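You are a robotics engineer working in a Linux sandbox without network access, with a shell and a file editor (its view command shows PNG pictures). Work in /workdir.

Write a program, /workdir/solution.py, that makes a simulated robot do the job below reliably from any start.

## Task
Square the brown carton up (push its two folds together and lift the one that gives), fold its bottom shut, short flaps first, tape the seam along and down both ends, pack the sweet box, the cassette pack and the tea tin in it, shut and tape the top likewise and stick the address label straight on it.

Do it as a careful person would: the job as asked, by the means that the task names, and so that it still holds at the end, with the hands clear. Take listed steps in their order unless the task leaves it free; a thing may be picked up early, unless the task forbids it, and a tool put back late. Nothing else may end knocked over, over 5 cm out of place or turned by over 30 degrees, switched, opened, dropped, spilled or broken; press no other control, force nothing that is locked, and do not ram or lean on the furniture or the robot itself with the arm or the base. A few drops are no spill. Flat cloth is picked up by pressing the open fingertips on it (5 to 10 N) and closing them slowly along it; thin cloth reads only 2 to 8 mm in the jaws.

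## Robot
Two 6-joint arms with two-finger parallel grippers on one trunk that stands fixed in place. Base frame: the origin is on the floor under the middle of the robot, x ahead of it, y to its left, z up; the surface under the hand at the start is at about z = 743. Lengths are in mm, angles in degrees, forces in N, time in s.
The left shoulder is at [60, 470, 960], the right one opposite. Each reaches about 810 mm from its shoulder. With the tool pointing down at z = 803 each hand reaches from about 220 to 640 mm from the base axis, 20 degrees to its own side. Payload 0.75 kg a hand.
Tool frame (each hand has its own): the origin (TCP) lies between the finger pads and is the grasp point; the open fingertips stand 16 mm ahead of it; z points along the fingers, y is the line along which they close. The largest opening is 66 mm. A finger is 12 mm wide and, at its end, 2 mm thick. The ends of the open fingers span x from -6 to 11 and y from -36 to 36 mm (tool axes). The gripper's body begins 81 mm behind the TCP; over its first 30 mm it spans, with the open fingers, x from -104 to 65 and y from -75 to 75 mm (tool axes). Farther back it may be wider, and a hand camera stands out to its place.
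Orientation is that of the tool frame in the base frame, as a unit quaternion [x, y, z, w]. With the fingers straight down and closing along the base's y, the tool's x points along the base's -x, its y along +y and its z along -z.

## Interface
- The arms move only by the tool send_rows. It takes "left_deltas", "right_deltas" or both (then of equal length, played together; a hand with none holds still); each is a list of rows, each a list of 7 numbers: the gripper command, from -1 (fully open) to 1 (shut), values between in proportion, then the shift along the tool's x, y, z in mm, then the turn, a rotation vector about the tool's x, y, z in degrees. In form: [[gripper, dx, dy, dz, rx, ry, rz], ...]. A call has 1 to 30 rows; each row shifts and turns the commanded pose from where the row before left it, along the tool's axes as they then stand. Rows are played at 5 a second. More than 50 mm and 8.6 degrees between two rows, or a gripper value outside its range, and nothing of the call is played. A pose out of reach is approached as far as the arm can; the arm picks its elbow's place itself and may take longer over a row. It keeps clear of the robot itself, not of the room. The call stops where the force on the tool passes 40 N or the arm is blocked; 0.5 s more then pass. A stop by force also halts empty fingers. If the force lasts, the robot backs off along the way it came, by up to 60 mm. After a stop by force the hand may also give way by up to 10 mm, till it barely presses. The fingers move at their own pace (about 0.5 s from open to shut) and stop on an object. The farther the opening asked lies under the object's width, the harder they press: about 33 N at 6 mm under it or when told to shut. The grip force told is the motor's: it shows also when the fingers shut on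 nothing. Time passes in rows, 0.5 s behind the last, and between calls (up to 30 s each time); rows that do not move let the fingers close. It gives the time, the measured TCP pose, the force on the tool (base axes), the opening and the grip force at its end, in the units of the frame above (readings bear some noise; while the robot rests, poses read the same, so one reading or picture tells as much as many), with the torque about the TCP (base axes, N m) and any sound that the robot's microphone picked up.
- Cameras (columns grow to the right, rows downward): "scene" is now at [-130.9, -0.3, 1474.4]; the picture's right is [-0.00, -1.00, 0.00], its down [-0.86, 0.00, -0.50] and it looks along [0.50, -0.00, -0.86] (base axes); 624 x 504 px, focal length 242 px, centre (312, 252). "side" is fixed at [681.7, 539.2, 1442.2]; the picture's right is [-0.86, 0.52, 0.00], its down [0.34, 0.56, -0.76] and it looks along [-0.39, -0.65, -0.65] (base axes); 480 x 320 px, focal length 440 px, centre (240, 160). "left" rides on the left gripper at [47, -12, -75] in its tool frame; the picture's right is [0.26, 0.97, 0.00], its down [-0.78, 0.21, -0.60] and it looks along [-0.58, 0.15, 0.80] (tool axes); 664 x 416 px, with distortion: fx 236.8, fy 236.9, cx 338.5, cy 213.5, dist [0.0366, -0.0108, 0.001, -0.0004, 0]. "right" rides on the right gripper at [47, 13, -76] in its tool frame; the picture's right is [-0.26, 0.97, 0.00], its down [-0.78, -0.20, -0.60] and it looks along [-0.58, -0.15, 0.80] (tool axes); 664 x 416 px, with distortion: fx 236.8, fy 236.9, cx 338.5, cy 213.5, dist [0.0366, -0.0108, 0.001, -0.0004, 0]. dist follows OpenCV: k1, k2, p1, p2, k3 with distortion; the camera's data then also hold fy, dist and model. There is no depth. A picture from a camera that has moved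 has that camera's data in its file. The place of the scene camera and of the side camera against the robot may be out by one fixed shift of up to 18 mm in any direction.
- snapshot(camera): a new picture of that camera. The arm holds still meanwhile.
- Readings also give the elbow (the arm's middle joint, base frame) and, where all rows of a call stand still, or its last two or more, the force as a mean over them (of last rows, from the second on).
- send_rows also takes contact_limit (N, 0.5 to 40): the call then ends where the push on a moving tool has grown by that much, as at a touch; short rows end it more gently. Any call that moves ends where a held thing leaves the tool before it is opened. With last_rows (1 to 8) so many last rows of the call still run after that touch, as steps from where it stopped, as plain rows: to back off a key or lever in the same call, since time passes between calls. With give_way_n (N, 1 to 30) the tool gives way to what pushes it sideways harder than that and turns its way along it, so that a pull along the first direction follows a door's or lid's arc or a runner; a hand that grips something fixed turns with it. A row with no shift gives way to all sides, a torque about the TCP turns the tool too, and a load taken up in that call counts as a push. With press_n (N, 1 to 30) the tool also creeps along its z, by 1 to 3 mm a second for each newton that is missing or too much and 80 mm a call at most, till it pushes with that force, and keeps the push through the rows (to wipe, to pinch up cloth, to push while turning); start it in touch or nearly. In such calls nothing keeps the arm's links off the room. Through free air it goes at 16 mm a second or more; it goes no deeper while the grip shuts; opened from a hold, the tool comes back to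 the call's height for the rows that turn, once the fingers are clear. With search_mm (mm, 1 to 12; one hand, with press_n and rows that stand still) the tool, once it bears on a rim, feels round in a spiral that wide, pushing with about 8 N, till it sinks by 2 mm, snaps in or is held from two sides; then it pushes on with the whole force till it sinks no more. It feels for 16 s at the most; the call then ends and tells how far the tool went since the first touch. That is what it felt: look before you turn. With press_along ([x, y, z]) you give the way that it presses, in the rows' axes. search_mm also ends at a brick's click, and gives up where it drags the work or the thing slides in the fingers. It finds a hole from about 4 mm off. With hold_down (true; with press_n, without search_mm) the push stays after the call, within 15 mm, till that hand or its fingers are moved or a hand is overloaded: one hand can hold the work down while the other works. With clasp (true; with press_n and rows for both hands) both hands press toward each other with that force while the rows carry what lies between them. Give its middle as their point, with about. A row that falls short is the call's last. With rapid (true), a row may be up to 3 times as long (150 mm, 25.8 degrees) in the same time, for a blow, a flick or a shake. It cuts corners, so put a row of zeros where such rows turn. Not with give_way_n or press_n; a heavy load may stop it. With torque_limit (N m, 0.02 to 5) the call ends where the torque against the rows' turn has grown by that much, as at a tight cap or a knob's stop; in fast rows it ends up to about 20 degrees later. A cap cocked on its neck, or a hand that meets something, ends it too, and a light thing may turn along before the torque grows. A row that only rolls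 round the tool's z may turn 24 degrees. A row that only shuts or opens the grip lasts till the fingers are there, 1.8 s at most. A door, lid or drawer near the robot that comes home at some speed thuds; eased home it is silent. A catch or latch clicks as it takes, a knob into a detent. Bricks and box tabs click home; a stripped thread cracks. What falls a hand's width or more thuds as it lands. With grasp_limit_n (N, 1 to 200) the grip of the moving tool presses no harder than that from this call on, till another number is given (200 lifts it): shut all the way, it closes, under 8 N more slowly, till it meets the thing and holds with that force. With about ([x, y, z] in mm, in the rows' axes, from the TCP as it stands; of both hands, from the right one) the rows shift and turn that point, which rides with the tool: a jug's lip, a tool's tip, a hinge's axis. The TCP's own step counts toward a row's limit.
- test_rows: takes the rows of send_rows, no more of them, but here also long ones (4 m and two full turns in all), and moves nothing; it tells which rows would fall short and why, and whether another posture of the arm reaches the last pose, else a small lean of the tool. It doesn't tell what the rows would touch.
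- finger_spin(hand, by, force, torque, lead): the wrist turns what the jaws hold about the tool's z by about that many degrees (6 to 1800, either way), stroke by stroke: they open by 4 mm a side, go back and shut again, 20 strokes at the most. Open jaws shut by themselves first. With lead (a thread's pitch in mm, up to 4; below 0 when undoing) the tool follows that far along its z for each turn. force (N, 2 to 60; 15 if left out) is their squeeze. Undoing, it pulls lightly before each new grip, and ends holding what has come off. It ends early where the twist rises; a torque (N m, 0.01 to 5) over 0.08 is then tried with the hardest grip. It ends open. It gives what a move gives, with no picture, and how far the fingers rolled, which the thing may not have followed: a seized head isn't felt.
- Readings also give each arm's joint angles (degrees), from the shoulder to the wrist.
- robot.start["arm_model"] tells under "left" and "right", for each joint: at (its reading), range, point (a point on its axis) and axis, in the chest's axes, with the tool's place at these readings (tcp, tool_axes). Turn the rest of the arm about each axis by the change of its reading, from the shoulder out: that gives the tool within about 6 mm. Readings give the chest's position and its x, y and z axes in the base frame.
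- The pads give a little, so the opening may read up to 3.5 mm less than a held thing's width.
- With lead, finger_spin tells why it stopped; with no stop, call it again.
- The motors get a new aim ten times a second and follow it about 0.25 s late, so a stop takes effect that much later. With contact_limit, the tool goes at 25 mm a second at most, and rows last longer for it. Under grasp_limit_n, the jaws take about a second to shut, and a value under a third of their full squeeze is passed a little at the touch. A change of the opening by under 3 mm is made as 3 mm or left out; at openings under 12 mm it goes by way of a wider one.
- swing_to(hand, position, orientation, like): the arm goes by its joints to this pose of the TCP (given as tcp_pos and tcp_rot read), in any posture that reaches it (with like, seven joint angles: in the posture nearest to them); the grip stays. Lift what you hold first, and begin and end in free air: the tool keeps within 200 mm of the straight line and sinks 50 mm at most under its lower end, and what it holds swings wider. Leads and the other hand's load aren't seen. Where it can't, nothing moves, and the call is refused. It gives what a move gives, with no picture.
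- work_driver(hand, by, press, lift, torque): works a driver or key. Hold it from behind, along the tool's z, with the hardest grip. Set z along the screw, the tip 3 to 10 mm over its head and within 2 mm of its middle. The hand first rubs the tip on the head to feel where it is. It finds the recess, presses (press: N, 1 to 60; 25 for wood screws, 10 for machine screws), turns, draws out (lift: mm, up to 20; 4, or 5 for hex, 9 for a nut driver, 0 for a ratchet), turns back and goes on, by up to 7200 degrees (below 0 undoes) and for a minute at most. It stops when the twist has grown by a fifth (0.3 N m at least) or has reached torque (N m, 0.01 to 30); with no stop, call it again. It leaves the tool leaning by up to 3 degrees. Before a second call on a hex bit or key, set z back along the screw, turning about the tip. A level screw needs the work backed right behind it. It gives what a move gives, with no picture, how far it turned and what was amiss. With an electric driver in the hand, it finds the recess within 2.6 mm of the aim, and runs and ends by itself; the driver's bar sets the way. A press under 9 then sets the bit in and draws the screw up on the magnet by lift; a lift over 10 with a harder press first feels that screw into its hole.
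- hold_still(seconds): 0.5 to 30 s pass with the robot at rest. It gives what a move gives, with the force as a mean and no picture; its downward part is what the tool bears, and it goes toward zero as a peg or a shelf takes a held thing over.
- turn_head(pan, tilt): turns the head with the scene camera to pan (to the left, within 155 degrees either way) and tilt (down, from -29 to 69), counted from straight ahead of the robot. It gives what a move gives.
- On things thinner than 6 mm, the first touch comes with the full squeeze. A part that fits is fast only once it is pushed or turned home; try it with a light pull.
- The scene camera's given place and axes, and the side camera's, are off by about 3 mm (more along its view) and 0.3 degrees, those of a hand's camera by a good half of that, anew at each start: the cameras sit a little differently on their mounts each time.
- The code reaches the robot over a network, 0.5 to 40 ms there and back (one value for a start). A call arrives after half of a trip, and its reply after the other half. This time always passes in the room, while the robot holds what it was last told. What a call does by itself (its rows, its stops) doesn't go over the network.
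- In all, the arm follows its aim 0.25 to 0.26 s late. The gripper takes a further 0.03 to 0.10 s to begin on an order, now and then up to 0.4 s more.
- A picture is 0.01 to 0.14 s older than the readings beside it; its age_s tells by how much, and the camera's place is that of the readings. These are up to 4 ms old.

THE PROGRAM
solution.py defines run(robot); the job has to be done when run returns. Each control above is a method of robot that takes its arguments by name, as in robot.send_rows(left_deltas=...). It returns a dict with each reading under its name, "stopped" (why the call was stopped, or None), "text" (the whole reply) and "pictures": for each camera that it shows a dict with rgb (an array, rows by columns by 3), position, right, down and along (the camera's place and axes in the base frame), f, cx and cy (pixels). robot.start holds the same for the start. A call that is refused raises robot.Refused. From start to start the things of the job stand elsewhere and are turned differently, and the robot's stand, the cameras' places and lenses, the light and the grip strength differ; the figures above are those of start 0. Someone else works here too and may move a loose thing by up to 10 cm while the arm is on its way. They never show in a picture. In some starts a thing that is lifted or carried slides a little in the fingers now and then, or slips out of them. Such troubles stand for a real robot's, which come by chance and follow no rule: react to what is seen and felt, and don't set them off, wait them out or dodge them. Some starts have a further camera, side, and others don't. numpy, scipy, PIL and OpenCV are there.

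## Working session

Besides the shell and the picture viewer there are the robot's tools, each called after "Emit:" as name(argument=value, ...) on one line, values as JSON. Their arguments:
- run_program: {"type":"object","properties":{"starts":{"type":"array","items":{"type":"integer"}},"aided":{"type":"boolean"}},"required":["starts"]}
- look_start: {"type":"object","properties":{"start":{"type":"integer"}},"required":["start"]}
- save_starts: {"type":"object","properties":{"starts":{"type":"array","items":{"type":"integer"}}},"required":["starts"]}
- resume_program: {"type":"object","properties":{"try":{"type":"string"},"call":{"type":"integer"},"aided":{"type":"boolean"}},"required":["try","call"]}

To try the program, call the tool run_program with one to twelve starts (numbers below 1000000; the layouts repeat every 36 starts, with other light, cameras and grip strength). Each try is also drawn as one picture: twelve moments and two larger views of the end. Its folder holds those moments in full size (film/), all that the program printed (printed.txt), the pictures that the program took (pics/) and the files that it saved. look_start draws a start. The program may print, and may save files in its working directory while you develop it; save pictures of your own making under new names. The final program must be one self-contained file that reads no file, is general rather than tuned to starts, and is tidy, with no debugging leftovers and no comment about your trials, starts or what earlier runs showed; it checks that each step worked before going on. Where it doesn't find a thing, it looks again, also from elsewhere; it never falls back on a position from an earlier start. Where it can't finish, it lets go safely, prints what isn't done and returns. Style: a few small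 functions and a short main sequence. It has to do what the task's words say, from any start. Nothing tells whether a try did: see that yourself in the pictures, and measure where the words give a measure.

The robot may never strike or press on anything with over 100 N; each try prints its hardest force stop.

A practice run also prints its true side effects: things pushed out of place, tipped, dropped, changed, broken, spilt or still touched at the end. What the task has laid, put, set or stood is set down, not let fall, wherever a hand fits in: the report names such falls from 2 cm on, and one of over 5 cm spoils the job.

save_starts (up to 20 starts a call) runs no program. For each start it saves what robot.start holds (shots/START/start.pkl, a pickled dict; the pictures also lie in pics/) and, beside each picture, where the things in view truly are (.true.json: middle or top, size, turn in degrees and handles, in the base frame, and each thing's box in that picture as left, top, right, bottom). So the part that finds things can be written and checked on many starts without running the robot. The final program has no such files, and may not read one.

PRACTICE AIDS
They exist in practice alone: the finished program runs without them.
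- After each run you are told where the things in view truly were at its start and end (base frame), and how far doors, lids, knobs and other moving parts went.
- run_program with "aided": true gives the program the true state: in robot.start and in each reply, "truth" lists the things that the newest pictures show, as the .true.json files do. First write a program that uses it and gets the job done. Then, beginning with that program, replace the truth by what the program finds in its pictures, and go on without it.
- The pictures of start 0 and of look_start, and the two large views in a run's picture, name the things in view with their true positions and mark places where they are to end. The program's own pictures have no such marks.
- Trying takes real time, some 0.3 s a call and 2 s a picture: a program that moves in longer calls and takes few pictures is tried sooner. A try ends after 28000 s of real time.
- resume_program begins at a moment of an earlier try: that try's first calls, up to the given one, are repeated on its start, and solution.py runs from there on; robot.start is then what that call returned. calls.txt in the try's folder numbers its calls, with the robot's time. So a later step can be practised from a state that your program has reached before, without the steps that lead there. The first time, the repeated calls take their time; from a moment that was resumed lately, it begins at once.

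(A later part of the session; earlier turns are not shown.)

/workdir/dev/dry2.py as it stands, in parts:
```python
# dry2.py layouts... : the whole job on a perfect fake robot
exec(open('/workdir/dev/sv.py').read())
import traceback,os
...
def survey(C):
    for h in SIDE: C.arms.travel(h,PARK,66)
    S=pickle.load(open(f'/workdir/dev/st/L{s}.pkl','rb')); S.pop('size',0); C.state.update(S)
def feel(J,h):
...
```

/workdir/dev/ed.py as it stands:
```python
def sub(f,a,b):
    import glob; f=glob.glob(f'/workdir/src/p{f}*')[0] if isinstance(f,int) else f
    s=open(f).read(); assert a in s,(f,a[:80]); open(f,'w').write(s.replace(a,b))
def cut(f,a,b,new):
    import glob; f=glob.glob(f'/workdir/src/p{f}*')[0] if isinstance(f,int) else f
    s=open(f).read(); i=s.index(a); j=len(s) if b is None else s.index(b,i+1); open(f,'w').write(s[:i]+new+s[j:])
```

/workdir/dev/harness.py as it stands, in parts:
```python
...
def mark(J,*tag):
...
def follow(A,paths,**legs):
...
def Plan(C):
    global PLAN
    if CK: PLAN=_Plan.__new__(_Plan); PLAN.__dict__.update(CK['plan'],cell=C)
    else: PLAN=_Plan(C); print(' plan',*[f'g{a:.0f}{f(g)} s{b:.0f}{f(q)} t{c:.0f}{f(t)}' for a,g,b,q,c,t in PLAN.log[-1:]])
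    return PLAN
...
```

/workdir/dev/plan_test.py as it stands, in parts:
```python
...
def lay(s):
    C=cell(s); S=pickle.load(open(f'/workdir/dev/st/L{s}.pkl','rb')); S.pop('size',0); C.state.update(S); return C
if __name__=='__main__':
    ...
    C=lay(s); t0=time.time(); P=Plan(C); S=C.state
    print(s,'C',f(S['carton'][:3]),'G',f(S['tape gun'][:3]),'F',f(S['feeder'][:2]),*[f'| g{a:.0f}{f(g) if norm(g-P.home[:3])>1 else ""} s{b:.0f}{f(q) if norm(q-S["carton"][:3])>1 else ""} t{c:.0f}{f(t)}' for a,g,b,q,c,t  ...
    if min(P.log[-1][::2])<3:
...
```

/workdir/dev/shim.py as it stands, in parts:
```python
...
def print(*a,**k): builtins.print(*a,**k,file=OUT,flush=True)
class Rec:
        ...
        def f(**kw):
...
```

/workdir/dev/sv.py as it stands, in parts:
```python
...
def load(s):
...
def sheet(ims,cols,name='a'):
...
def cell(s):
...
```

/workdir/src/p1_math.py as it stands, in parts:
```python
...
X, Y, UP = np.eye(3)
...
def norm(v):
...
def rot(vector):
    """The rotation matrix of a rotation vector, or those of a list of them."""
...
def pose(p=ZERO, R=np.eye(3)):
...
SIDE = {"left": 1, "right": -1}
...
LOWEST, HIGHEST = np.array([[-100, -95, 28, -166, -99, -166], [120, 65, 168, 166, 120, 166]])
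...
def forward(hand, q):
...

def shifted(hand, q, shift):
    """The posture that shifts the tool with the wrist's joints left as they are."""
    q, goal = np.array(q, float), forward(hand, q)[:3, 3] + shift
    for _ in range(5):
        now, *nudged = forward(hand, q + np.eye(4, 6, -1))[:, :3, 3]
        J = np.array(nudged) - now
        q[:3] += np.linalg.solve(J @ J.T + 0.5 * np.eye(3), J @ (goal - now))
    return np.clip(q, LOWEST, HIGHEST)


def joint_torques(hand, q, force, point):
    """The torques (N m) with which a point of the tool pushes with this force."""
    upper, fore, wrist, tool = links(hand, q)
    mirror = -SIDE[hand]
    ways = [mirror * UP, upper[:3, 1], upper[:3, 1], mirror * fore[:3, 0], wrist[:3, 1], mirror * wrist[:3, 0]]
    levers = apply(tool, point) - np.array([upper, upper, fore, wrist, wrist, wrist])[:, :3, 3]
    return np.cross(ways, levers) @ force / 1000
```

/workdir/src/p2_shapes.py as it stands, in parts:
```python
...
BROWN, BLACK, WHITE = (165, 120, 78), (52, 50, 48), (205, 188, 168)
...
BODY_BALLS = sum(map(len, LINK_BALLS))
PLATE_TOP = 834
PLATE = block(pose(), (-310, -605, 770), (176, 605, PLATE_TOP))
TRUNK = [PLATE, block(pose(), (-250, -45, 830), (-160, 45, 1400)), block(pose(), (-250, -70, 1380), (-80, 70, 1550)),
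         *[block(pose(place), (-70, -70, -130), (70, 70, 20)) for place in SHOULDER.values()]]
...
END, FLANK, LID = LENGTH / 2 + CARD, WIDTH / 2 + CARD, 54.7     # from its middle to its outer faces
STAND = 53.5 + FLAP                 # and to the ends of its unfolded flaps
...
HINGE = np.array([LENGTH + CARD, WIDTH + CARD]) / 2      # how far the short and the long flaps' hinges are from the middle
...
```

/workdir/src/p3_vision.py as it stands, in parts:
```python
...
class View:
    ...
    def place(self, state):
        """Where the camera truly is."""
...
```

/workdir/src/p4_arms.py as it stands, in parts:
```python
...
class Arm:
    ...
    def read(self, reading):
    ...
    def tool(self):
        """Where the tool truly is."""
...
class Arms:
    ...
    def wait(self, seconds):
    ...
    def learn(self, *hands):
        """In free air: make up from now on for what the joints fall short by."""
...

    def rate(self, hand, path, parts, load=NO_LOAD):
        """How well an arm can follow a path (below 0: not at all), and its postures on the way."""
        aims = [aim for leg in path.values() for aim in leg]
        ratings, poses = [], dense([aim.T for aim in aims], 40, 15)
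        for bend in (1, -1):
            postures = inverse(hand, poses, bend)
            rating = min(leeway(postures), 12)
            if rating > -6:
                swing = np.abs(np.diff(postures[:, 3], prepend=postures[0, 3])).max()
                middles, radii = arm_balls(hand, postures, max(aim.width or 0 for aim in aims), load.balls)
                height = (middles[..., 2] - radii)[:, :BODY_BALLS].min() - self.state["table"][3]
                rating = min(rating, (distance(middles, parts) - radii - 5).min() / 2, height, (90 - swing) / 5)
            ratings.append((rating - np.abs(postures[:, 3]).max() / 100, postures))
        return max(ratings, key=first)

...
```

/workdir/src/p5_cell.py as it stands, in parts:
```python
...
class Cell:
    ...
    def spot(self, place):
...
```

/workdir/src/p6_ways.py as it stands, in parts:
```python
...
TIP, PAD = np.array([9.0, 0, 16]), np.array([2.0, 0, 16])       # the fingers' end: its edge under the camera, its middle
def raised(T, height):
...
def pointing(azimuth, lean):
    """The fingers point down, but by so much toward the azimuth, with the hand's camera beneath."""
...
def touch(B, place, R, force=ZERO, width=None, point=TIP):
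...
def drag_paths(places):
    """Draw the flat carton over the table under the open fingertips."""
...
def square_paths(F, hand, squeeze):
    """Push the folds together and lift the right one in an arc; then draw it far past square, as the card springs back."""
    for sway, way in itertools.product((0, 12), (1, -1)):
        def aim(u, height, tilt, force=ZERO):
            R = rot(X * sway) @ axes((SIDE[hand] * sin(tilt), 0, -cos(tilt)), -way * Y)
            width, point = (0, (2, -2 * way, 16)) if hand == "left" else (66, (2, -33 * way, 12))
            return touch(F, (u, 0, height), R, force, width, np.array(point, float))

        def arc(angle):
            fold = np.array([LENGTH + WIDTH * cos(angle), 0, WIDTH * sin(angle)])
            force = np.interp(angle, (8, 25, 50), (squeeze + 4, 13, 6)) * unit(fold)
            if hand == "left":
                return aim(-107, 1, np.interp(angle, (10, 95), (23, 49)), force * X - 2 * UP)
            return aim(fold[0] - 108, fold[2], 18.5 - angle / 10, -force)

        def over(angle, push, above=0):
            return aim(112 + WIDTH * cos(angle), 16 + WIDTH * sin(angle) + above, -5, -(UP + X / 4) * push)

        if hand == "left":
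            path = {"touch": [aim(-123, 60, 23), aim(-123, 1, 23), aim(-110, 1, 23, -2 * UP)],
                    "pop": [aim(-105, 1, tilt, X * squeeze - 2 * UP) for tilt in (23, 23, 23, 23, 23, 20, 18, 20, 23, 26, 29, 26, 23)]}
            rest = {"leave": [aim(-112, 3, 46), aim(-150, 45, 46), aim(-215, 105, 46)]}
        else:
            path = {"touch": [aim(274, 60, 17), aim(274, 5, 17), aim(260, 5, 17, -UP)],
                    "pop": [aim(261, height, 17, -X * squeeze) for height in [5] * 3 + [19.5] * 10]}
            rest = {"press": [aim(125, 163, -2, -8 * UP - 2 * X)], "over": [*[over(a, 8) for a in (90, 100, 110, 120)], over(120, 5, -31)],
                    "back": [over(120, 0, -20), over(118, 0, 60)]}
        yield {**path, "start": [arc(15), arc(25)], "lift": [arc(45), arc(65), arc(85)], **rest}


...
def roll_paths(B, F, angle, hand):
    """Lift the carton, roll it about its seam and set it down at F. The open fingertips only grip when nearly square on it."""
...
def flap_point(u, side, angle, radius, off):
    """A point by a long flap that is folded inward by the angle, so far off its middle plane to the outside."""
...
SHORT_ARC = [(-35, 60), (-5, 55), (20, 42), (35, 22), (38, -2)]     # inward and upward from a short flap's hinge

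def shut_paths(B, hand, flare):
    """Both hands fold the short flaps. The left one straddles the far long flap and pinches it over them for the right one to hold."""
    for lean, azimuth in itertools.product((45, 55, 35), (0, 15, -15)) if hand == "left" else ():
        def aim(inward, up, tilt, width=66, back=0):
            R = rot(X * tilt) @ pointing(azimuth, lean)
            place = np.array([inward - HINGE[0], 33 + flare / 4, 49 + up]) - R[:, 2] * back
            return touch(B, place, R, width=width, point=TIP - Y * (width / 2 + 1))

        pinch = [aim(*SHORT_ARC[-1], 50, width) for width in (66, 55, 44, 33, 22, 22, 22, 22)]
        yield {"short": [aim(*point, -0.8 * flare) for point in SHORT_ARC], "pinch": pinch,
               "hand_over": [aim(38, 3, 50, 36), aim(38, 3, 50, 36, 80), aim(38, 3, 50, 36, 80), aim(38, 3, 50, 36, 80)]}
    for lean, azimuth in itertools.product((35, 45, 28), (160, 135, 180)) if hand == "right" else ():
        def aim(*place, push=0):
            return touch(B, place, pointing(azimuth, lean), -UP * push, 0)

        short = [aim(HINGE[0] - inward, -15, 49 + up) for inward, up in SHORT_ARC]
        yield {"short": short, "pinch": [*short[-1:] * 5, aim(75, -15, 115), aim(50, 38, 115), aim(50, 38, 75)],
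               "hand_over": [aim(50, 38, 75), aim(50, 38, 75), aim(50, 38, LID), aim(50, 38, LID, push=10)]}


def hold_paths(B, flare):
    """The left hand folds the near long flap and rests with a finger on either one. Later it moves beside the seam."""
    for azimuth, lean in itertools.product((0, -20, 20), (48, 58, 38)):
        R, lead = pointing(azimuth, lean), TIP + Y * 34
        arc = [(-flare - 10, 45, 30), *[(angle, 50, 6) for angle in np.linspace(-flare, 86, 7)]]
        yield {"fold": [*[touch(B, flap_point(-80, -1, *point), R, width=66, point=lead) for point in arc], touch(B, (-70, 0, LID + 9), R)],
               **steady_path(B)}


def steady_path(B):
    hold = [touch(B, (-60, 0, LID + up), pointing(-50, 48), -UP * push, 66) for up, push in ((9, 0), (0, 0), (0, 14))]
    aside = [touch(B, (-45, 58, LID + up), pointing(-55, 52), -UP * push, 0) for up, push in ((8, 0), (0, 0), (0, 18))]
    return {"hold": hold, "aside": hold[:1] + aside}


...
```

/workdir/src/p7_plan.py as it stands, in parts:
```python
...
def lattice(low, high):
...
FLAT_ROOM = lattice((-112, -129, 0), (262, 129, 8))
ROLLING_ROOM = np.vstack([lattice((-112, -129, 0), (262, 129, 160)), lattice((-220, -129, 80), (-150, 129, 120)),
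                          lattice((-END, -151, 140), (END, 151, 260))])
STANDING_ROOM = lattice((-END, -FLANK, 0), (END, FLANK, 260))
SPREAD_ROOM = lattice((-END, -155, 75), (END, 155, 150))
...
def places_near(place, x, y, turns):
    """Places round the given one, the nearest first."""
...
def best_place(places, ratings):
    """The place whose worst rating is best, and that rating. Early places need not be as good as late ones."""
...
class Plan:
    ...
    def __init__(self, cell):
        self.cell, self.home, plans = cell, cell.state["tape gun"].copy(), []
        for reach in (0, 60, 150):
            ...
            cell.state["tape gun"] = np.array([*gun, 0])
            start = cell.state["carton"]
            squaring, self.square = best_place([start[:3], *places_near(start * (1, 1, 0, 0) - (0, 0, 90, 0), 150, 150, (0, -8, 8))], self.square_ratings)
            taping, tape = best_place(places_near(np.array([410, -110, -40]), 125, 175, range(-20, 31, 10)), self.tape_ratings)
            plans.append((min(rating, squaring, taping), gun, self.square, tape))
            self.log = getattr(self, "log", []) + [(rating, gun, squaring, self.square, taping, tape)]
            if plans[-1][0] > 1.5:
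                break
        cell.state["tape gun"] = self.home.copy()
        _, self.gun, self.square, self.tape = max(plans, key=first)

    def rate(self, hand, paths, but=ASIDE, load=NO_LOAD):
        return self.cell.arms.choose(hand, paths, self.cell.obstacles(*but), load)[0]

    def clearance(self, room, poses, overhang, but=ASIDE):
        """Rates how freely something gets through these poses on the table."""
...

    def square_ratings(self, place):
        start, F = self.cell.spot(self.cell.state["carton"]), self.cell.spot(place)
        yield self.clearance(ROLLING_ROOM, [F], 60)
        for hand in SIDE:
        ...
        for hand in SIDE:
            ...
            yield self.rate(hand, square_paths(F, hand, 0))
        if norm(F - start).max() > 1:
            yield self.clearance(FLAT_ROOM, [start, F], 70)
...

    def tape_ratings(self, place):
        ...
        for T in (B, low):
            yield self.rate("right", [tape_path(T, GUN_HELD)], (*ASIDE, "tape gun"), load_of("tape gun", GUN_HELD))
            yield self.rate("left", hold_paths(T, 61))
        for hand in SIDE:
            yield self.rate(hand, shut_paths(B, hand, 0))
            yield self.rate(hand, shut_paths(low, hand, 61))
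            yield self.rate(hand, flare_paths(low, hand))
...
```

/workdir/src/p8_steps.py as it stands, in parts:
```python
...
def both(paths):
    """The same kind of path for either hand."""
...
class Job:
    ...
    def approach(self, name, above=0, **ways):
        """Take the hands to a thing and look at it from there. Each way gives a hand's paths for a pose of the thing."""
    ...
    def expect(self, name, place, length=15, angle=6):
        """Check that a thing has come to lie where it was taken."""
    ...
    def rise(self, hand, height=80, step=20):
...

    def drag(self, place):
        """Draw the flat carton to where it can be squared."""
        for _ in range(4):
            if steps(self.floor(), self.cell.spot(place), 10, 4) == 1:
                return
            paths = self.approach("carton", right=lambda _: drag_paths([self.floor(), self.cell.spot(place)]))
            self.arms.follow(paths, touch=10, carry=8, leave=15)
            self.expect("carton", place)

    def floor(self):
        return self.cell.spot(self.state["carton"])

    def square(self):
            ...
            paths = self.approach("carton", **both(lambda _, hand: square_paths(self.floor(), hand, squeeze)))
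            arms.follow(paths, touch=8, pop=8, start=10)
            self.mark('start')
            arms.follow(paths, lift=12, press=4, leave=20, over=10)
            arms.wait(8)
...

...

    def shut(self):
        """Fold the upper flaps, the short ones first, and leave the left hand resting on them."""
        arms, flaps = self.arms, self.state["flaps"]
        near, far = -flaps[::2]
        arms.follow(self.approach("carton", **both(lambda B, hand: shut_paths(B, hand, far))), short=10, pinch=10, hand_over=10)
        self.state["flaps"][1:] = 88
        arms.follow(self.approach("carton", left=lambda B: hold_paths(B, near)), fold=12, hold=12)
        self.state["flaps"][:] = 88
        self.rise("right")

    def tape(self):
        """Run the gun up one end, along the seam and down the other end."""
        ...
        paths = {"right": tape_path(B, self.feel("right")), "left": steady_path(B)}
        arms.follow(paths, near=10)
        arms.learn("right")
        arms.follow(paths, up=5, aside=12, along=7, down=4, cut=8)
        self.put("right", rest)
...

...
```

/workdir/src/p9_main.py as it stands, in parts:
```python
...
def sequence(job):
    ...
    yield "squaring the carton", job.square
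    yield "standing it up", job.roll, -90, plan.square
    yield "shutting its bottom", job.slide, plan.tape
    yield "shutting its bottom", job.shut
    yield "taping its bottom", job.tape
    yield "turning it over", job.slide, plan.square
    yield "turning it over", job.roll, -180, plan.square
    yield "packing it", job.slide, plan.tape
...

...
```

```bash
cd /workdir && cat > dev/ob.py <<'EOF'
# ob.py run cols scale obs[:cam]... : pictures of observations
exec(open('/workdir/dev/sv.py').read())
d=glob.glob(f'/workdir/runs/{sys.argv[1]}')[0]; ims=[]
for a in sys.argv[4:]:
    n,*c=a.split(':'); o=pickle.load(open(f'{d}/obs{int(n):03d}.pkl','rb'))
    for cam,p,j,w in o['views']:
        if not c or cam[0] in c[0]:
            im=cv2.imdecode(p['rgb'],1)
            if cam=='scene': im=cv2.resize(im[90:298,150:482],None,fx=2,fy=2,interpolation=cv2.INTER_CUBIC)
            im=cv2.resize(im,None,fx=float(sys.argv[3]),fy=float(sys.argv[3]),interpolation=cv2.INTER_AREA); cv2.putText(im,n+cam,(2,12),0,.45,(0,255,255)); ims.append(im)
sheet(ims,int(sys.argv[2]))
EOF
python3 dev/ob.py 077_start2 4 0.55 7 8 11:s 12 13:l; cp v/a.png v/b.png; python3 dev/ob.py 077_start16 4 0.55 27 28:s; python3 -c "
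import cv2,numpy as np; cv2.imwrite('v/a.png',np.vstack([cv2.imread('v/b.png'),cv2.imread('v/a.png')]))"; cat dev/e_short_ok.py
```

```text
def main(b):
    b.quiet=True
    b.snap('scene','side'); T=b.T; sf(b); c,u,v=boxf(b)
    def two(L,**k): b.both([tool('left',*a) for a in L],[tool('right',*a) for a in L],**k)
    b.both([(b.cmd['left'][0]+UP*200,)],[(b.cmd['right'][0]+UP*200,)])
    def tool(h,s,z,w=66):
        i=SIDE[h]*u; R=frame(v*sind(25)-UP*cosd(25),x=-v)
        return c-i*(111.7-s+w/2)+UP*(49+z)+v*45-R@[0,0,16],R,1-w/33
    two([(-30,110),(-30,60)],learn=True); two([(-5,55),(20,42),(35,22),(38,0)],step=10); sf(b,90)
    two([(33,-15),(26,-27)],step=10); sf(b,130); b.snap('side')
    two([(22,-27,50),(18,-27,35),(14,-27,16)]); sf(b,'pinch'); print(b.last['left_width']); b.r.hold_still(seconds=2); sf(b); b.snap('left')
    two([(18,-27,35),(26,-27),(33,-15),(38,0),(38,100)],step=15); sf(b,'free'); b.snap('side')
    c,u,v=boxf(b)
    def tool(h,c,a,gap=0):
        s=SIDE[h]; R=rot('z',a*.6)@frame(s*u,x=-v)
        return c-s*rot('z',a)@u*(113.5+gap)-R@[2,0,16],R,-1
    two([(c+UP*200,0,50),(c,0,20)],learn=True); two([(c,0,0)],step=6)
    b.push={'left':u*8,'right':-u*8}; two([(c,0,0)]*3)
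    c2=np.array([385,-45,c[2]])
    for a in(0,32,65):
        d=rot('z',a)@u*8; b.push={'left':d,'right':-d}; two([(c+(c2-c)*a/65+UP*12,a)],step=15)
    two([(c2,65)],step=5); b.push={'left':u*0,'right':u*0}; two([(c2,65)]*3+[(c2,65,20)],step=10); two([(c2+UP*200,65,20)])
    b.snap('side','scene'); sf(b,'free'); c,u,v=boxf(b)
    def tool(h,a,r,t,off=4,up=0):
        i=-SIDE[h]*v; j=i if h=='right' else rot('z',30)@i; R=frame(j*sind(t)-UP*cosd(t),x=-j); d=UP*cosd(a)+i*sind(a); n=UP*sind(a)-i*cosd(a)
        return c-i*76.7+UP*(53+up)+d*r+n*off-R@[0,0,16],R,1
    two([(0,50,60,60,120),(-25,55,70,20)],learn=True)
    for a,r,t in[(0,55,70),(20,55,60),(45,55,50),(70,55,45),(90,50,45)]: two([(a,r,t)],step=10); sf(b,a)
    b.snap('side'); b.r.hold_still(seconds=2); two([(60,50,45,10),(20,50,50,10)],step=10); sf(b,'free'); b.snap('side')
```

View /workdir/v/a.png

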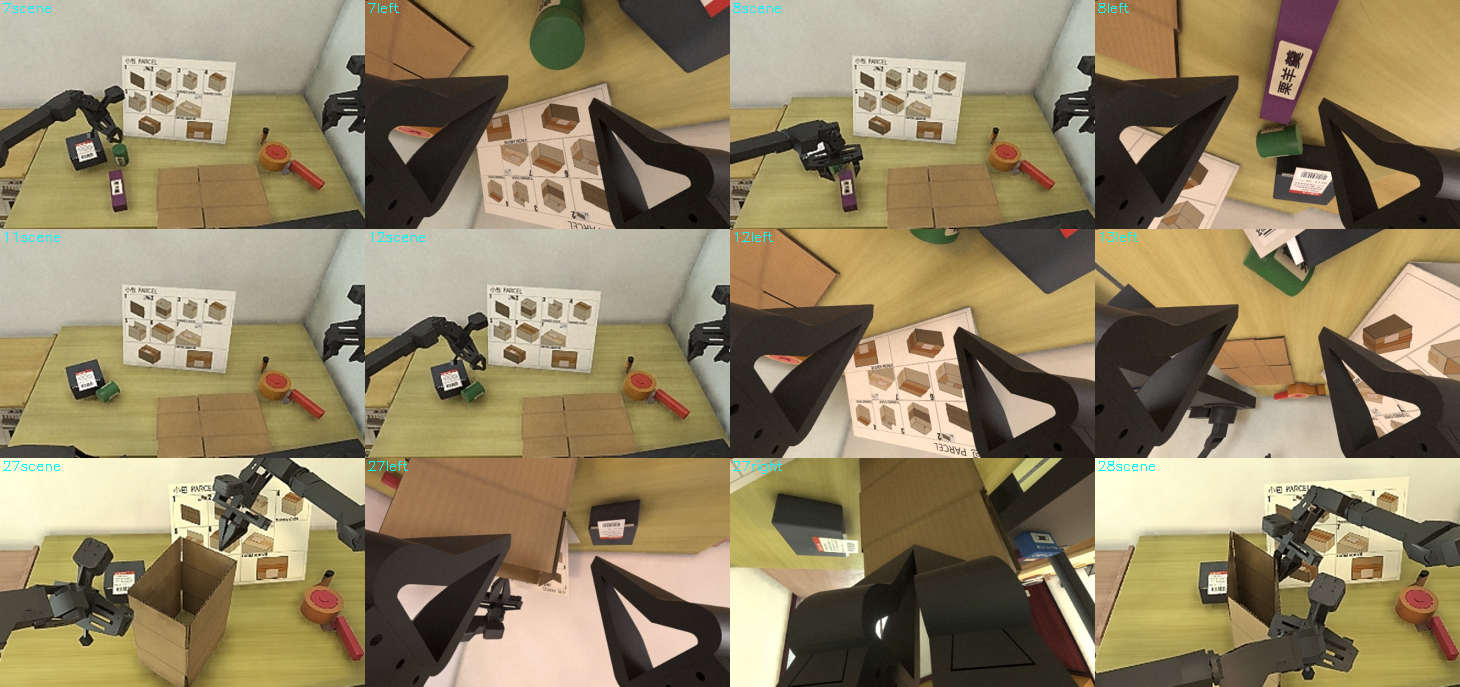

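```bash
cd /workdir
python3 - <<'EOF'
exec(open('dev/ed.py').read())
cut(1,'def shifted','def joint_torques','''def shifted(hand, start, shift):
    """The posture that shifts the tool. It turns a little where the joints would have to go far to keep it from turning."""
    q, goal = np.array(start, float), pose(shift) @ forward(hand, start)
    for _ in range(6):
        T = forward(hand, q + np.eye(7, 6, -1))
        now, *nudged = np.hstack([T[:, :3, 3] - goal[:3, 3], 80 * (T - goal)[:, :3, :3].reshape(7, 9)])
        J = np.array(nudged) - now
        q = np.clip(q - np.linalg.solve(J @ J.T + 0.2 * np.eye(6), J @ now + 0.2 * (q - start)), LOWEST, HIGHEST)
    return q


''')
sub(2,'PLATE_TOP = 834','PLATE_TOP = 833')
sub(6,'''path = {"touch": [aim(-123, 60, 23), aim(-123, 1, 23), aim(-110, 1, 23, -2 * UP)],''','''path = {"near": [aim(-123, 60, 23), aim(-123, 14, 23)], "touch": [aim(-123, 1, 23), aim(-110, 1, 23, -2 * UP)],''')
sub(6,'''path = {"touch": [aim(274, 60, 17), aim(274, 5, 17), aim(260, 5, 17, -UP)],''','''path = {"near": [aim(278, 60, 17), aim(274, 17, 17)], "touch": [aim(270, 8, 17), aim(260, 7.5, 17)],''')
sub(6,'[5] * 3 + [19.5] * 10','[7.5] * 3 + [21] * 10')
cut(6,'def hold_paths','def steady_path','''def hold_paths(B, side, angle):
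    """The left hand folds a long flap from this angle on and rests with a finger on either one. Later it moves beside the seam."""
    for azimuth, lean in itertools.product((0, -20, 20, -40), (48, 58, 38)):
        R, lead = pointing(azimuth, lean), TIP - side * Y * 34
        arc = [(angle - 10, 45, 30), *[(a, 50, 6) for a in np.linspace(angle, 86, 7)]]
        yield {"fold": [*[touch(B, flap_point(-80, side, *point), R, width=66, point=lead) for point in arc], touch(B, (-70, 0, LID + 9), R)],
               **steady_path(B)}


''')
sub(6,'def shut_paths','''def tuck_paths(B, hand, side=-1):
    """Fold a short flap of the empty carton right in and pinch it to its wall, so that it stays down."""
    legs = {"short": [(*point, 66) for point in (*SHORT_ARC, (33, -15), (26, -27))], "pinch": [(22, -27, 50), (18, -27, 35), (14, -27, 16)],
            "leave": [(18, -27, 35), (26, -27, 66), (33, -15, 66), (38, 0, 66), (38, 105, 66)]}
    for tilt in (10, 20, 0):
        R = rot(-Y * SIDE[hand] * tilt) @ pointing(90 * side, 25)
        yield {leg: [touch(B, (SIDE[hand] * (inward - HINGE[0]), 45 * side, 49 + up), R, width=width, point=16 * UP - Y * side * SIDE[hand] * width / 2)
                     for inward, up, width in points] for leg, points in legs.items()}


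def fold_paths(B, hand):
    """Both hands fold the long flaps at once, as the empty carton would slide off from one. The right one stays on its flap."""
    side = SIDE[hand]
    for azimuth, lean in itertools.product((25, 0, 45, -25), (70, 58)):
        def aim(place, lean, push=0):
            return touch(B, place, pointing(azimuth - 90 * side, lean), -UP * push, 0)

        arc = [aim(flap_point(0, side, angle, 55, off), np.interp(angle, (0, 70), (lean, 45)))
               for angle, off in ((-10, 25), (0, 3), (20, 3), (45, 3), (70, 3), (88, 3))]
        away = [aim((0, 60, 90), 45), aim((0, 110, 120), 45)] if hand == "left" else [aim((20, -30, LID + 4), 45), aim((50, -38, LID), 45, 10)]
        yield {"fold": arc, "hand_over": away}


def shut_paths''')
sub(8,'''    def shut(self):
        """Fold the upper flaps, the short ones first, and leave the left hand resting on them."""
        arms, flaps = self.arms, self.state["flaps"]
        near, far = -flaps[::2]
        arms.follow(self.approach("carton", **both(lambda B, hand: shut_paths(B, hand, far))), short=10, pinch=10, hand_over=10)
        self.state["flaps"][1:] = 88
        arms.follow(self.approach("carton", left=lambda B: hold_paths(B, near)), fold=12, hold=12)
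        self.state["flaps"][:] = 88
        self.rise("right")
''','''    def tuck(self):
        paths = self.approach("carton", **both(tuck_paths))
        self.arms.follow(paths, short=10, pinch=10)
        self.arms.wait(2)
        self.arms.follow(paths, leave=15)
        self.state["flaps"][1::2] = 90

    def hold(self, side):
        """The left hand shuts the last flap and takes over from the right one."""
        angle = self.state["flaps"][1 + side]
        self.arms.follow(self.approach("carton", left=lambda B: hold_paths(B, side, angle)), fold=12, hold=12)
        self.state["flaps"][:] = 88
        self.rise("right")

    def shut_bottom(self):
        self.arms.follow(self.approach("carton", **both(fold_paths)), fold=10, hand_over=10)
        self.state["flaps"][::2] = 88, 35
        self.hold(1)

    def shut_top(self):
        flare = -self.state["flaps"][2]
        self.arms.follow(self.approach("carton", **both(lambda B, hand: shut_paths(B, hand, flare))), short=10, pinch=10, hand_over=10)
        self.state["flaps"][1:] = 88
        self.hold(-1)
''')
sub(8,'arms.follow(paths, touch=8, pop=8, start=10)','arms.follow(paths, near=10)\n            arms.learn(*SIDE)\n            arms.follow(paths, touch=6, pop=8, start=10)')
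sub(8,"            self.mark('start')\n","")
cut(8,'    def drag(','    def floor','''    def drag(self, place):
        """Draw the flat carton to where it can be squared."""
        for _ in range(3):
            if norm(self.state["carton"][:2] - place[:2]) > 10:
                goal = (*place[:2], self.state["carton"][2])
                paths = self.approach("carton", right=lambda _: drag_paths([self.floor(), self.cell.spot(goal)]))
                self.arms.follow(paths, touch=10, carry=10, leave=15)
                self.expect("carton", goal)

''')
sub(9,'''    yield "shutting its bottom", job.shut
''','''    yield "shutting its bottom", job.tuck
    yield "shutting its bottom", job.shut_bottom
''')
sub(9,'job.shut\n','job.shut_top\n')
sub(9,'-90, plan.square','-90, plan.roll'); sub(9,'job.slide, plan.square','job.slide, plan.roll'); sub(9,'-180, plan.square','-180, plan.roll')
cut(7,'ROLLING_ROOM = ','STANDING_ROOM','''SQUARING_ROOM = np.vstack([lattice((-112, -129, 0), (200, 129, 160)), lattice((200, -129, 0), (255, 129, 50)),
                           lattice((-220, -129, 80), (-150, 129, 120))])
ROLLING_ROOM = np.vstack([lattice((-END, -FLANK, 0), (END, FLANK, 100)), lattice((-END, -151, 120), (END, 151, 260))])
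''')
cut(7,'            start = cell.state["carton"]','    def rate','''            start = cell.state["carton"]
            rolling, self.roll = best_place(places_near(np.array([380, -130, -90]), 150, 150, (0, -8, 8)), self.roll_ratings)
            squaring, square = best_place(places_near(start, 175, 175, [0]), self.square_ratings)
            taping, tape = best_place(places_near(np.array([410, -110, -40]), 125, 175, range(-20, 31, 10)), self.tape_ratings)
            plans.append((min(rating, rolling, squaring, taping), gun, square, self.roll, tape))
            self.log = getattr(self, "log", []) + [(rating, gun, squaring, square, rolling, self.roll, taping, tape)]
            if plans[-1][0] > 1.5:
                break
        cell.state["tape gun"] = self.home.copy()
        _, self.gun, self.square, self.roll, self.tape = max(plans, key=first)

''')
cut(7,'    def square_ratings','        if norm(F - start)','''    def roll_ratings(self, place):
        F = self.cell.spot(place)
        yield self.clearance(ROLLING_ROOM, [F], 25)
        for hand in SIDE:
            yield self.rate(hand, roll_paths(raised(F, STAND), F, -180, hand))

    def square_ratings(self, place):
        start, F = self.cell.spot(self.cell.state["carton"]), self.cell.spot(place)
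        yield self.clearance(SQUARING_ROOM, [F], 60)
        for hand in SIDE:
            yield self.rate(hand, roll_paths(F @ pose((25, 0, FLANK), rot(X * 90)), self.cell.spot(self.roll), -90, hand))
            yield self.rate(hand, square_paths(F, hand, 0))
''')
sub(7,'''            yield self.rate("left", hold_paths(T, 61))
        for hand in SIDE:
            yield self.rate(hand, shut_paths(B, hand, 0))
''','''        yield min(self.rate("left", hold_paths(B, 1, 35)), self.rate("left", hold_paths(low, -1, -60)))
        for hand in SIDE:
            yield self.rate(hand, tuck_paths(B, hand))
            yield self.rate(hand, fold_paths(B, hand))
''')
sub('dev/harness.py',"s{b:.0f}{f(q)} t{c:.0f}{f(t)}' for a,g,b,q,c,t in","s{b:.0f}{f(q)} r{d:.0f}{f(r)} t{c:.0f}{f(t)}' for a,g,b,q,d,r,c,t in")
sub('dev/plan_test.py'," t{c:.0f}{f(t)}' for a,g,b,q,c,t in P.log]"," r{d:.0f}{f(r)} t{c:.0f}{f(t)}' for a,g,b,q,d,r,c,t in [max(P.log,key=lambda l:min(l[::2]))]]")
sub('dev/plan_test.py',""",'G',f(S['tape gun'][:3])""","")
EOF
cat > /tmp/t.py <<'EOF'
__name__='x'; exec(open('/workdir/dev/plan_test.py').read())
C=lay(11); A=C.arms
for p in[(410,-110,-40),(385,-185,-40),(410,-160,-50),(435,-110,-40),(385,-85,-30),(380,-130,-90)]:
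    B=raised(C.spot(p),STAND); r=lambda h,P:f([A.rate(h,x,TRUNK)[0] for x in P])
    print(p,*[r(h,tuck_paths(B,h,s)) for s in(-1,1) for h in SIDE],*[r(h,fold_paths(B,h)) for h in SIDE],r('left',hold_paths(B,1,35)))
EOF
OMP_NUM_THREADS=1 timeout 100 python3 /tmp/t.py
```

```text
(410, -110, -40) (12 12 -24) (-32 -36 -27) (-24 10 -40) (12 12 12) (-20 -19 -49 -49 11 11 -82 -80) (11 11 -0 8 11 11 11 11) (10 2 11 11 -8 11 10 6 11 11 11 11)
(385, -185, -40) (-32 -11 -48) (-4 -11 -0) (-53 -38 -68) (12 12 12) (-34 -34 -63 -63 -18 -18 -96 -95) (11 11 7 11 11 11 8 11) (12 9 12 12 7 12 12 10 -17 12 11 12)
(410, -160, -50) (-28 6 -45) (-7 -9 -6) (-38 -21 -54) (12 12 12) (-55 -55 -86 -86 -34 -33 -121 -117) (11 11 -8 3 11 11 11 11) (11 5 11 11 11 11 11 8 11 11 11 10)
(435, -110, -40) (0 12 -30) (-43 -47 -38) (-29 1 -44) (12 9 12) (-29 -29 -59 -59 10 10 -92 -90) (11 11 3 10 11 11 11 11) (11 3 11 11 9 11 10 6 11 11 11 11)
(385, -85, -30) (12 12 10) (-41 -46 -35) (-19 12 -32) (12 7 12) (11 11 4 4 11 11 -43 -43) (11 11 8 11 11 11 9 11) (9 3 11 10 2 11 9 5 11 11 6 11)
(380, -130, -90) (-34 -20 -48) (1 1 9) (8 12 -25) (12 12 12) (-117 -116 -152 -147 -91 -91 -176 -169) (11 11 11 11 4 11 11 11) (-64 -64 -64 -64 -64 -64 -64 -64 -64 -64 -64 -67)
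```

```bash
cd /workdir && python3 - <<'EOF'
exec(open('dev/ed.py').read())
cut(6,'def fold_paths','def shut_paths','''def brace_paths(B):
    """The right hand folds the near long flap while the left one folds the far one: the empty carton would slide off from one alone."""
    arc = [(-80, -10, 30), (-80, 0, 3), (-80, 14, 3), (-80, 29, 3), (-75, 43, 3), (-55, 57, 3), (-15, 72, 3), (25, 86, 3), (50, 88, 3)]
    for azimuth, lean in itertools.product((115, 90, 135, 65), (65, 55)):
        yield {"fold": [touch(B, flap_point(u, -1, angle, 50, off), pointing(azimuth, np.interp(angle, (0, 70), (lean, 45))), width=0)
                        for u, angle, off in arc]}


''')
cut(6,'def tuck_paths','def brace_paths','''def tuck_paths(B, hand):
    """Fold a short flap of the empty carton right in and pinch it to its wall, so that it stays down."""
    side = SIDE[hand]
    legs = {"short": [(*point, 66) for point in (*SHORT_ARC, (33, -15), (26, -27))], "pinch": [(22, -27, 50), (18, -27, 35), (14, -27, 16)],
            "leave": [(18, -27, 35), (26, -27, 66), (33, -15, 66), (38, 0, 66), (10, 105, 66)]}
    for tilt in (10, 20, 0, 25):
        R = rot(-Y * side * tilt) @ pointing(90, 25)
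        yield {leg: [touch(B, (side * (inward - HINGE[0]), 45, 49 + up), R, width=width, point=16 * UP - Y * side * width / 2)
                     for inward, up, width in points] for leg, points in legs.items()}


''')
cut(8,'    def hold(','    def tape(','''    def hold(self, **ways):
        """The left hand shuts the last flap and stays on the seam."""
        self.arms.follow(self.approach("carton", **ways), fold=10, hold=12)
        self.state["flaps"][:] = 88
        self.rise("right")

    def shut_bottom(self):
        self.hold(left=lambda B: hold_paths(B, 1, 0), right=brace_paths)

    def shut_top(self):
        near, far = self.state["flaps"][::2]
        self.arms.follow(self.approach("carton", **both(lambda B, hand: shut_paths(B, hand, -far))), short=10, pinch=10, hand_over=10)
        self.state["flaps"][1:] = 88
        self.hold(left=lambda B: hold_paths(B, -1, near))

''')
sub(9,'''    yield "shutting its bottom", job.slide, plan.tape
    yield "shutting its bottom", job.tuck
''','''    yield "shutting its bottom", job.tuck
    yield "shutting its bottom", job.slide, plan.tape
''')
sub(7,'''        yield min(self.rate("left", hold_paths(B, 1, 35)), self.rate("left", hold_paths(low, -1, -60)))
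        for hand in SIDE:
            yield self.rate(hand, tuck_paths(B, hand))
            yield self.rate(hand, fold_paths(B, hand))
''','''        yield min(self.rate("left", hold_paths(B, 1, 0)), self.rate("left", hold_paths(low, -1, -60)), self.rate("right", brace_paths(B)))
        for hand in SIDE:
''')
sub(7,'''F, -180, hand))
''','''F, -180, hand))
            yield self.rate(hand, tuck_paths(raised(F, STAND), hand))
''')
EOF
cat > pall <<'EOF'
#!/bin/bash
export OMP_NUM_THREADS=1; cd /workdir; (timeout 570 python3 dev/plan_test.py $(seq 0 9) $(seq 11 15) > /tmp/a.txt 2>&1 &  timeout 570 python3 dev/plan_test.py $(seq 16 35) > /tmp/b.txt 2>&1; wait); cat /tmp/a.txt /tmp/b.txt | cut -c1-190
EOF
chmod +x pall; ./pall
```

```text
Traceback (most recent call last):
  File "/workdir/dev/plan_test.py", line 6, in <module>
    C=lay(s); t0=time.time(); P=Plan(C); S=C.state
                                ~~~~^^^
  File "/workdir/src/p7_plan.py", line 51, in __init__
    taping, tape = best_place(places_near(np.array([410, -110, -40]), 125, 175, range(-20, 31, 10)), self.tape_ratings)
                   ~~~~~~~~~~^^^^^^^^^^^^^^^^^^^^^^^^^^^^^^^^^^^^^^^^^^^^^^^^^^^^^^^^^^^^^^^^^^^^^^^^^^^^^^^^^^^^^^^^^^
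  File "/workdir/src/p7_plan.py", line 29, in best_place
    for rating in ratings(place):
                  ~~~~~~~^^^^^^^
  File "/workdir/src/p7_plan.py", line 95, in tape_ratings
    start, F = self.cell.spot(self.square), self.cell.spot(place)
                              ^^^^^^^^^^^
AttributeError: 'Plan' object has no attribute 'square'
Traceback (most recent call last):
  File "/workdir/dev/plan_test.py", line 6, in <module>
    C=lay(s); t0=time.time(); P=Plan(C); S=C.state
                                ~~~~^^^
  File "/workdir/src/p7_plan.py", line 51, in __init__
    taping, tape = best_place(places_near(np.array([410, -110, -40]), 125, 175, range(-20, 31, 10)), self.tape_ratings)
                   ~~~~~~~~~~^^^^^^^^^^^^^^^^^^^^^^^^^^^^^^^^^^^^^^^^^^^^^^^^^^^^^^^^^^^^^^^^^^^^^^^^^^^^^^^^^^^^^^^^^^
  File "/workdir/src/p7_plan.py", line 29, in best_place
    for rating in ratings(place):
                  ~~~~~~~^^^^^^^
  File "/workdir/src/p7_plan.py", line 95, in tape_ratings
    start, F = self.cell.spot(self.square), self.cell.spot(place)
                              ^^^^^^^^^^^
AttributeError: 'Plan' object has no attribute 'square'
```

```bash
cd /workdir && python3 - <<'EOF'
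exec(open('dev/ed.py').read())
sub(7,'self.cell.spot(self.square)','self.cell.spot(self.roll)')
sub('dev/plan_test.py','C.state.update(S);','C.state.update(S); C.wood=BROWN;')
sub('dev/dry2.py','C.state.update(S)','C.state.update(S); C.wood=BROWN')
EOF
./pall
```

```text
0 C (287 -198 -100) F (562 -3) | g5(366 -626 2) s-2(362 -173 -100) r7(380 -130 -90) t1(385 -185 -40) 7
      (5 11 12)(-2 2 -1 8 12 6 12) (18 7 11 10 1 7 8 7 12 12 11 12 12 12)
1 C (377 -143 -61) F (596 146) | g11 s-1(402 -43 -61) r8(380 -130 -90) t8(410 -110 -40) 5
      (11)(-1 11 1 -1 12 27 12) (18 18 11 9 10 8 10 11 12 12 11 12 12 12)
2 C (364 -140 -97) F (609 204) | g11 s6 r7(380 -130 -90) t8(410 -110 -40) 0
3 C (474 -254 -84) F (562 -26) | g11 s1(349 -204 -84) r5(380 -130 -90) t-3(385 -185 -50) 14
      (11)(5 11 3 11 12 1 12) (18 -2 11 8 1 4 -3 10 12 12 11 12 12 12)
4 C (428 -281 -89) F (586 -34) | g11 s6(353 -181 -89) r8(380 -130 -90) t3(385 -185 -40) 2
      (11)(8 11 6 11 12 11 12) (18 5 11 11 3 8 7 8 12 12 11 12 12 12)
5 C (451 -71 -57) F (614 178) | g11 s-6(401 -96 -57) r8(380 -130 -90) t5(410 -110 -40) 12
      (11)(-6 11 -2 -6 9 16 9) (18 18 11 5 7 9 11 8 12 12 11 12 12 12)
6 C (472 -102 -114) F (659 77) | g10(508 -583 -7) s-3(422 -27 -114) r8(380 -130 -90) t5(410 -110 -40) 6
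      (10 16 12)(-2 -3 4 11 -2 5 8) (16 18 11 5 7 9 11 8 12 12 11 12 12 12)
7 C (487 -89 -90) F (687 145) | g10(465 -490 6) s6(437 -89 -90) r8(380 -130 -90) t8(410 -110 -40) 1
8 C (382 -237 -111) F (647 -22) | g6 s-1(407 -62 -111) r8(380 -130 -90) t3(385 -110 -50) 9
      (6)(-1 -0 5 11 12 8 12) (15 5 11 4 3 8 12 8 12 12 11 12 12 12)
9 C (302 -318 -73) F (523 -17) | g11 s-4(377 -218 -73) r9(330 -130 -90) t-3(385 -185 -40) 13
      (11)(-3 9 -1 -0 12 -4 12) (18 -3 11 11 3 7 7 9 12 12 11 12 12 12)
11 C (380 9 -91) F (590 308) | g11 s3 r6(355 -105 -90) t8(410 -110 -40) 1
12 C (492 -234 -96) F (581 34) | g8(420 -583 -7) s2(342 -109 -96) r8(380 -130 -90) t5(410 -160 -40) 3
      (8 16 12)(2 11 6 11 12 7 12) (18 9 11 6 5 6 11 9 12 12 11 12 12 12)
13 C (331 -193 -107) F (604 58) | g6(372 -566 19) s-2(381 -168 -107) r8(380 -130 -90) t8(410 -110 -40) 4
      (6 11 12)(-1 -2 -1 8 12 14 12) (18 9 11 10 10 8 9 12 12 12 11 12 12 12)
14 C (332 -266 -92) F (611 60) | g11 s6(357 -166 -92) r8(380 -130 -90) t4(410 -110 -40) 1
15 C (369 -318 -101) F (572 -109) | g11 s-4(369 -143 -101) r8(380 -130 -90) t-4(385 -85 -40) 15
      (11)(-2 5 5 11 12 -4 12) (-4 -4 11 -4 3 8 12 1 12 12 11 12 12 12)
16 C (408 -167 -87) F (653 23) | g6(430 -532 5) s6(408 -142 -87) r8(380 -130 -90) t8(410 -110 -40) 1
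17 C (461 -183 -89) F (685 100) | g11 s6(436 -108 -89) r8(405 -130 -90) t7(435 -110 -40) 1
18 C (324 -134 -80) F (577 139) | g4 s4(374 -59 -80) r8(355 -105 -98) t8(410 -110 -40) 2
19 C (357 -69 -75) F (566 209) | g11 s6(382 -69 -75) r2(380 -130 -90) t8(410 -110 -40) 1
      (11)(8 11 6 6 6 22 12) (18 18 11 9 10 8 10 11 12 12 11 12 12 12)
20 C (436 -144 -95) F (619 85) | g7 s6(361 -144 -95) r6(380 -130 -90) t8(410 -110 -40) 1
21 C (586 -251 -83) F (517 35) | g11 s-9(536 -126 -83) r4(355 -80 -82) t-3(410 -160 -30) 23
      (11)(-9 -8 -7 -1 12 -8 10) (-3 -3 11 4 2 3 9 2 12 12 11 12 12 12)
22 C (446 -203 -98) F (636 18) | g3 s6(371 -153 -98) r8(380 -130 -90) t2(410 -110 -40) 1
      (3)(10 9 6 11 12 25 12) (18 2 11 11 11 8 12 10 12 12 11 12 12 12)
23 C (501 -79 -85) F (570 138) | g11 s6(376 -154 -85) r8(380 -130 -90) t4(410 -110 -40) 2
24 C (422 -131 -92) F (590 110) | g10 s6(347 -131 -92) r7(380 -130 -90) t7(410 -110 -40) 1
25 C (471 -12 -89) F (511 216) | g3(456 -444 9) s3(346 -87 -89) r2(380 -130 -90) t8(410 -110 -40) 10
      (3 16 12)(8 3 5 7 12 16 5) (18 18 11 11 10 8 12 12 12 12 11 12 12 12)
26 C (339 -275 -101) F (643 -61) | g11 s6(389 -125 -101) r8(380 -130 -90) t5(385 -85 -30) 2
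27 C (483 -235 -55) F (635 52) | g11 s-9(408 -210 -55) r8(380 -130 -90) t8(410 -110 -40) 12
      (11)(-4 11 -4 -9 12 24 12) (18 9 11 8 9 8 11 10 12 12 11 12 12 12)
28 C (410 -155 -97) F (597 70) | g11(425 -537 5) s3(360 -5 -97) r8(380 -130 -90) t6(410 -110 -40) 1
29 C (367 -205 -73) F (594 80) | g11 s6(392 -180 -73) r8(380 -130 -90) t8(410 -110 -40) 0
30 C (450 -129 -90) F (605 157) | g11 s6(375 -104 -90) r8(380 -130 -90) t6(410 -110 -40) 1
31 C (462 -309 -113) F (603 -67) | g11 s-7(387 -134 -113) r8(380 -130 -90) t1(360 -110 -20) 13
      (11)(-7 -4 -1 11 12 -7 12) (8 5 4 1 4 5 12 4 12 12 11 12 12 12)
32 C (457 -144 -109) F (640 117) | g11 s-2(407 -119 -109) r8(380 -130 -90) t8(410 -110 -40) 4
      (11)(2 -2 -1 11 12 35 12) (18 18 11 11 11 8 12 12 12 12 11 12 12 12)
33 C (467 -90 -58) F (707 158) | g11 s-7(417 -115 -58) r5(380 -130 -90) t6(460 -110 -40) 15
      (11)(-4 11 -2 -7 -2 1 9) (16 16 11 6 11 8 12 12 12 12 11 11 12 12)
34 C (453 -255 -78) F (598 -16) | g11 s6(378 -180 -78) r8(380 -130 -90) t1(385 -135 -50) 12
      (11)(11 11 6 8 12 25 12) (18 1 11 4 1 8 12 8 12 12 11 12 12 12)
35 C (359 -215 -107) F (566 98) | g6 s-7(384 -190 -107) r8(380 -130 -90) t8(410 -110 -40) 7
      (6)(1 -7 -4 9 12 22 12) (18 8 11 9 10 8 10 11 12 12 11 12 12 12)
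```

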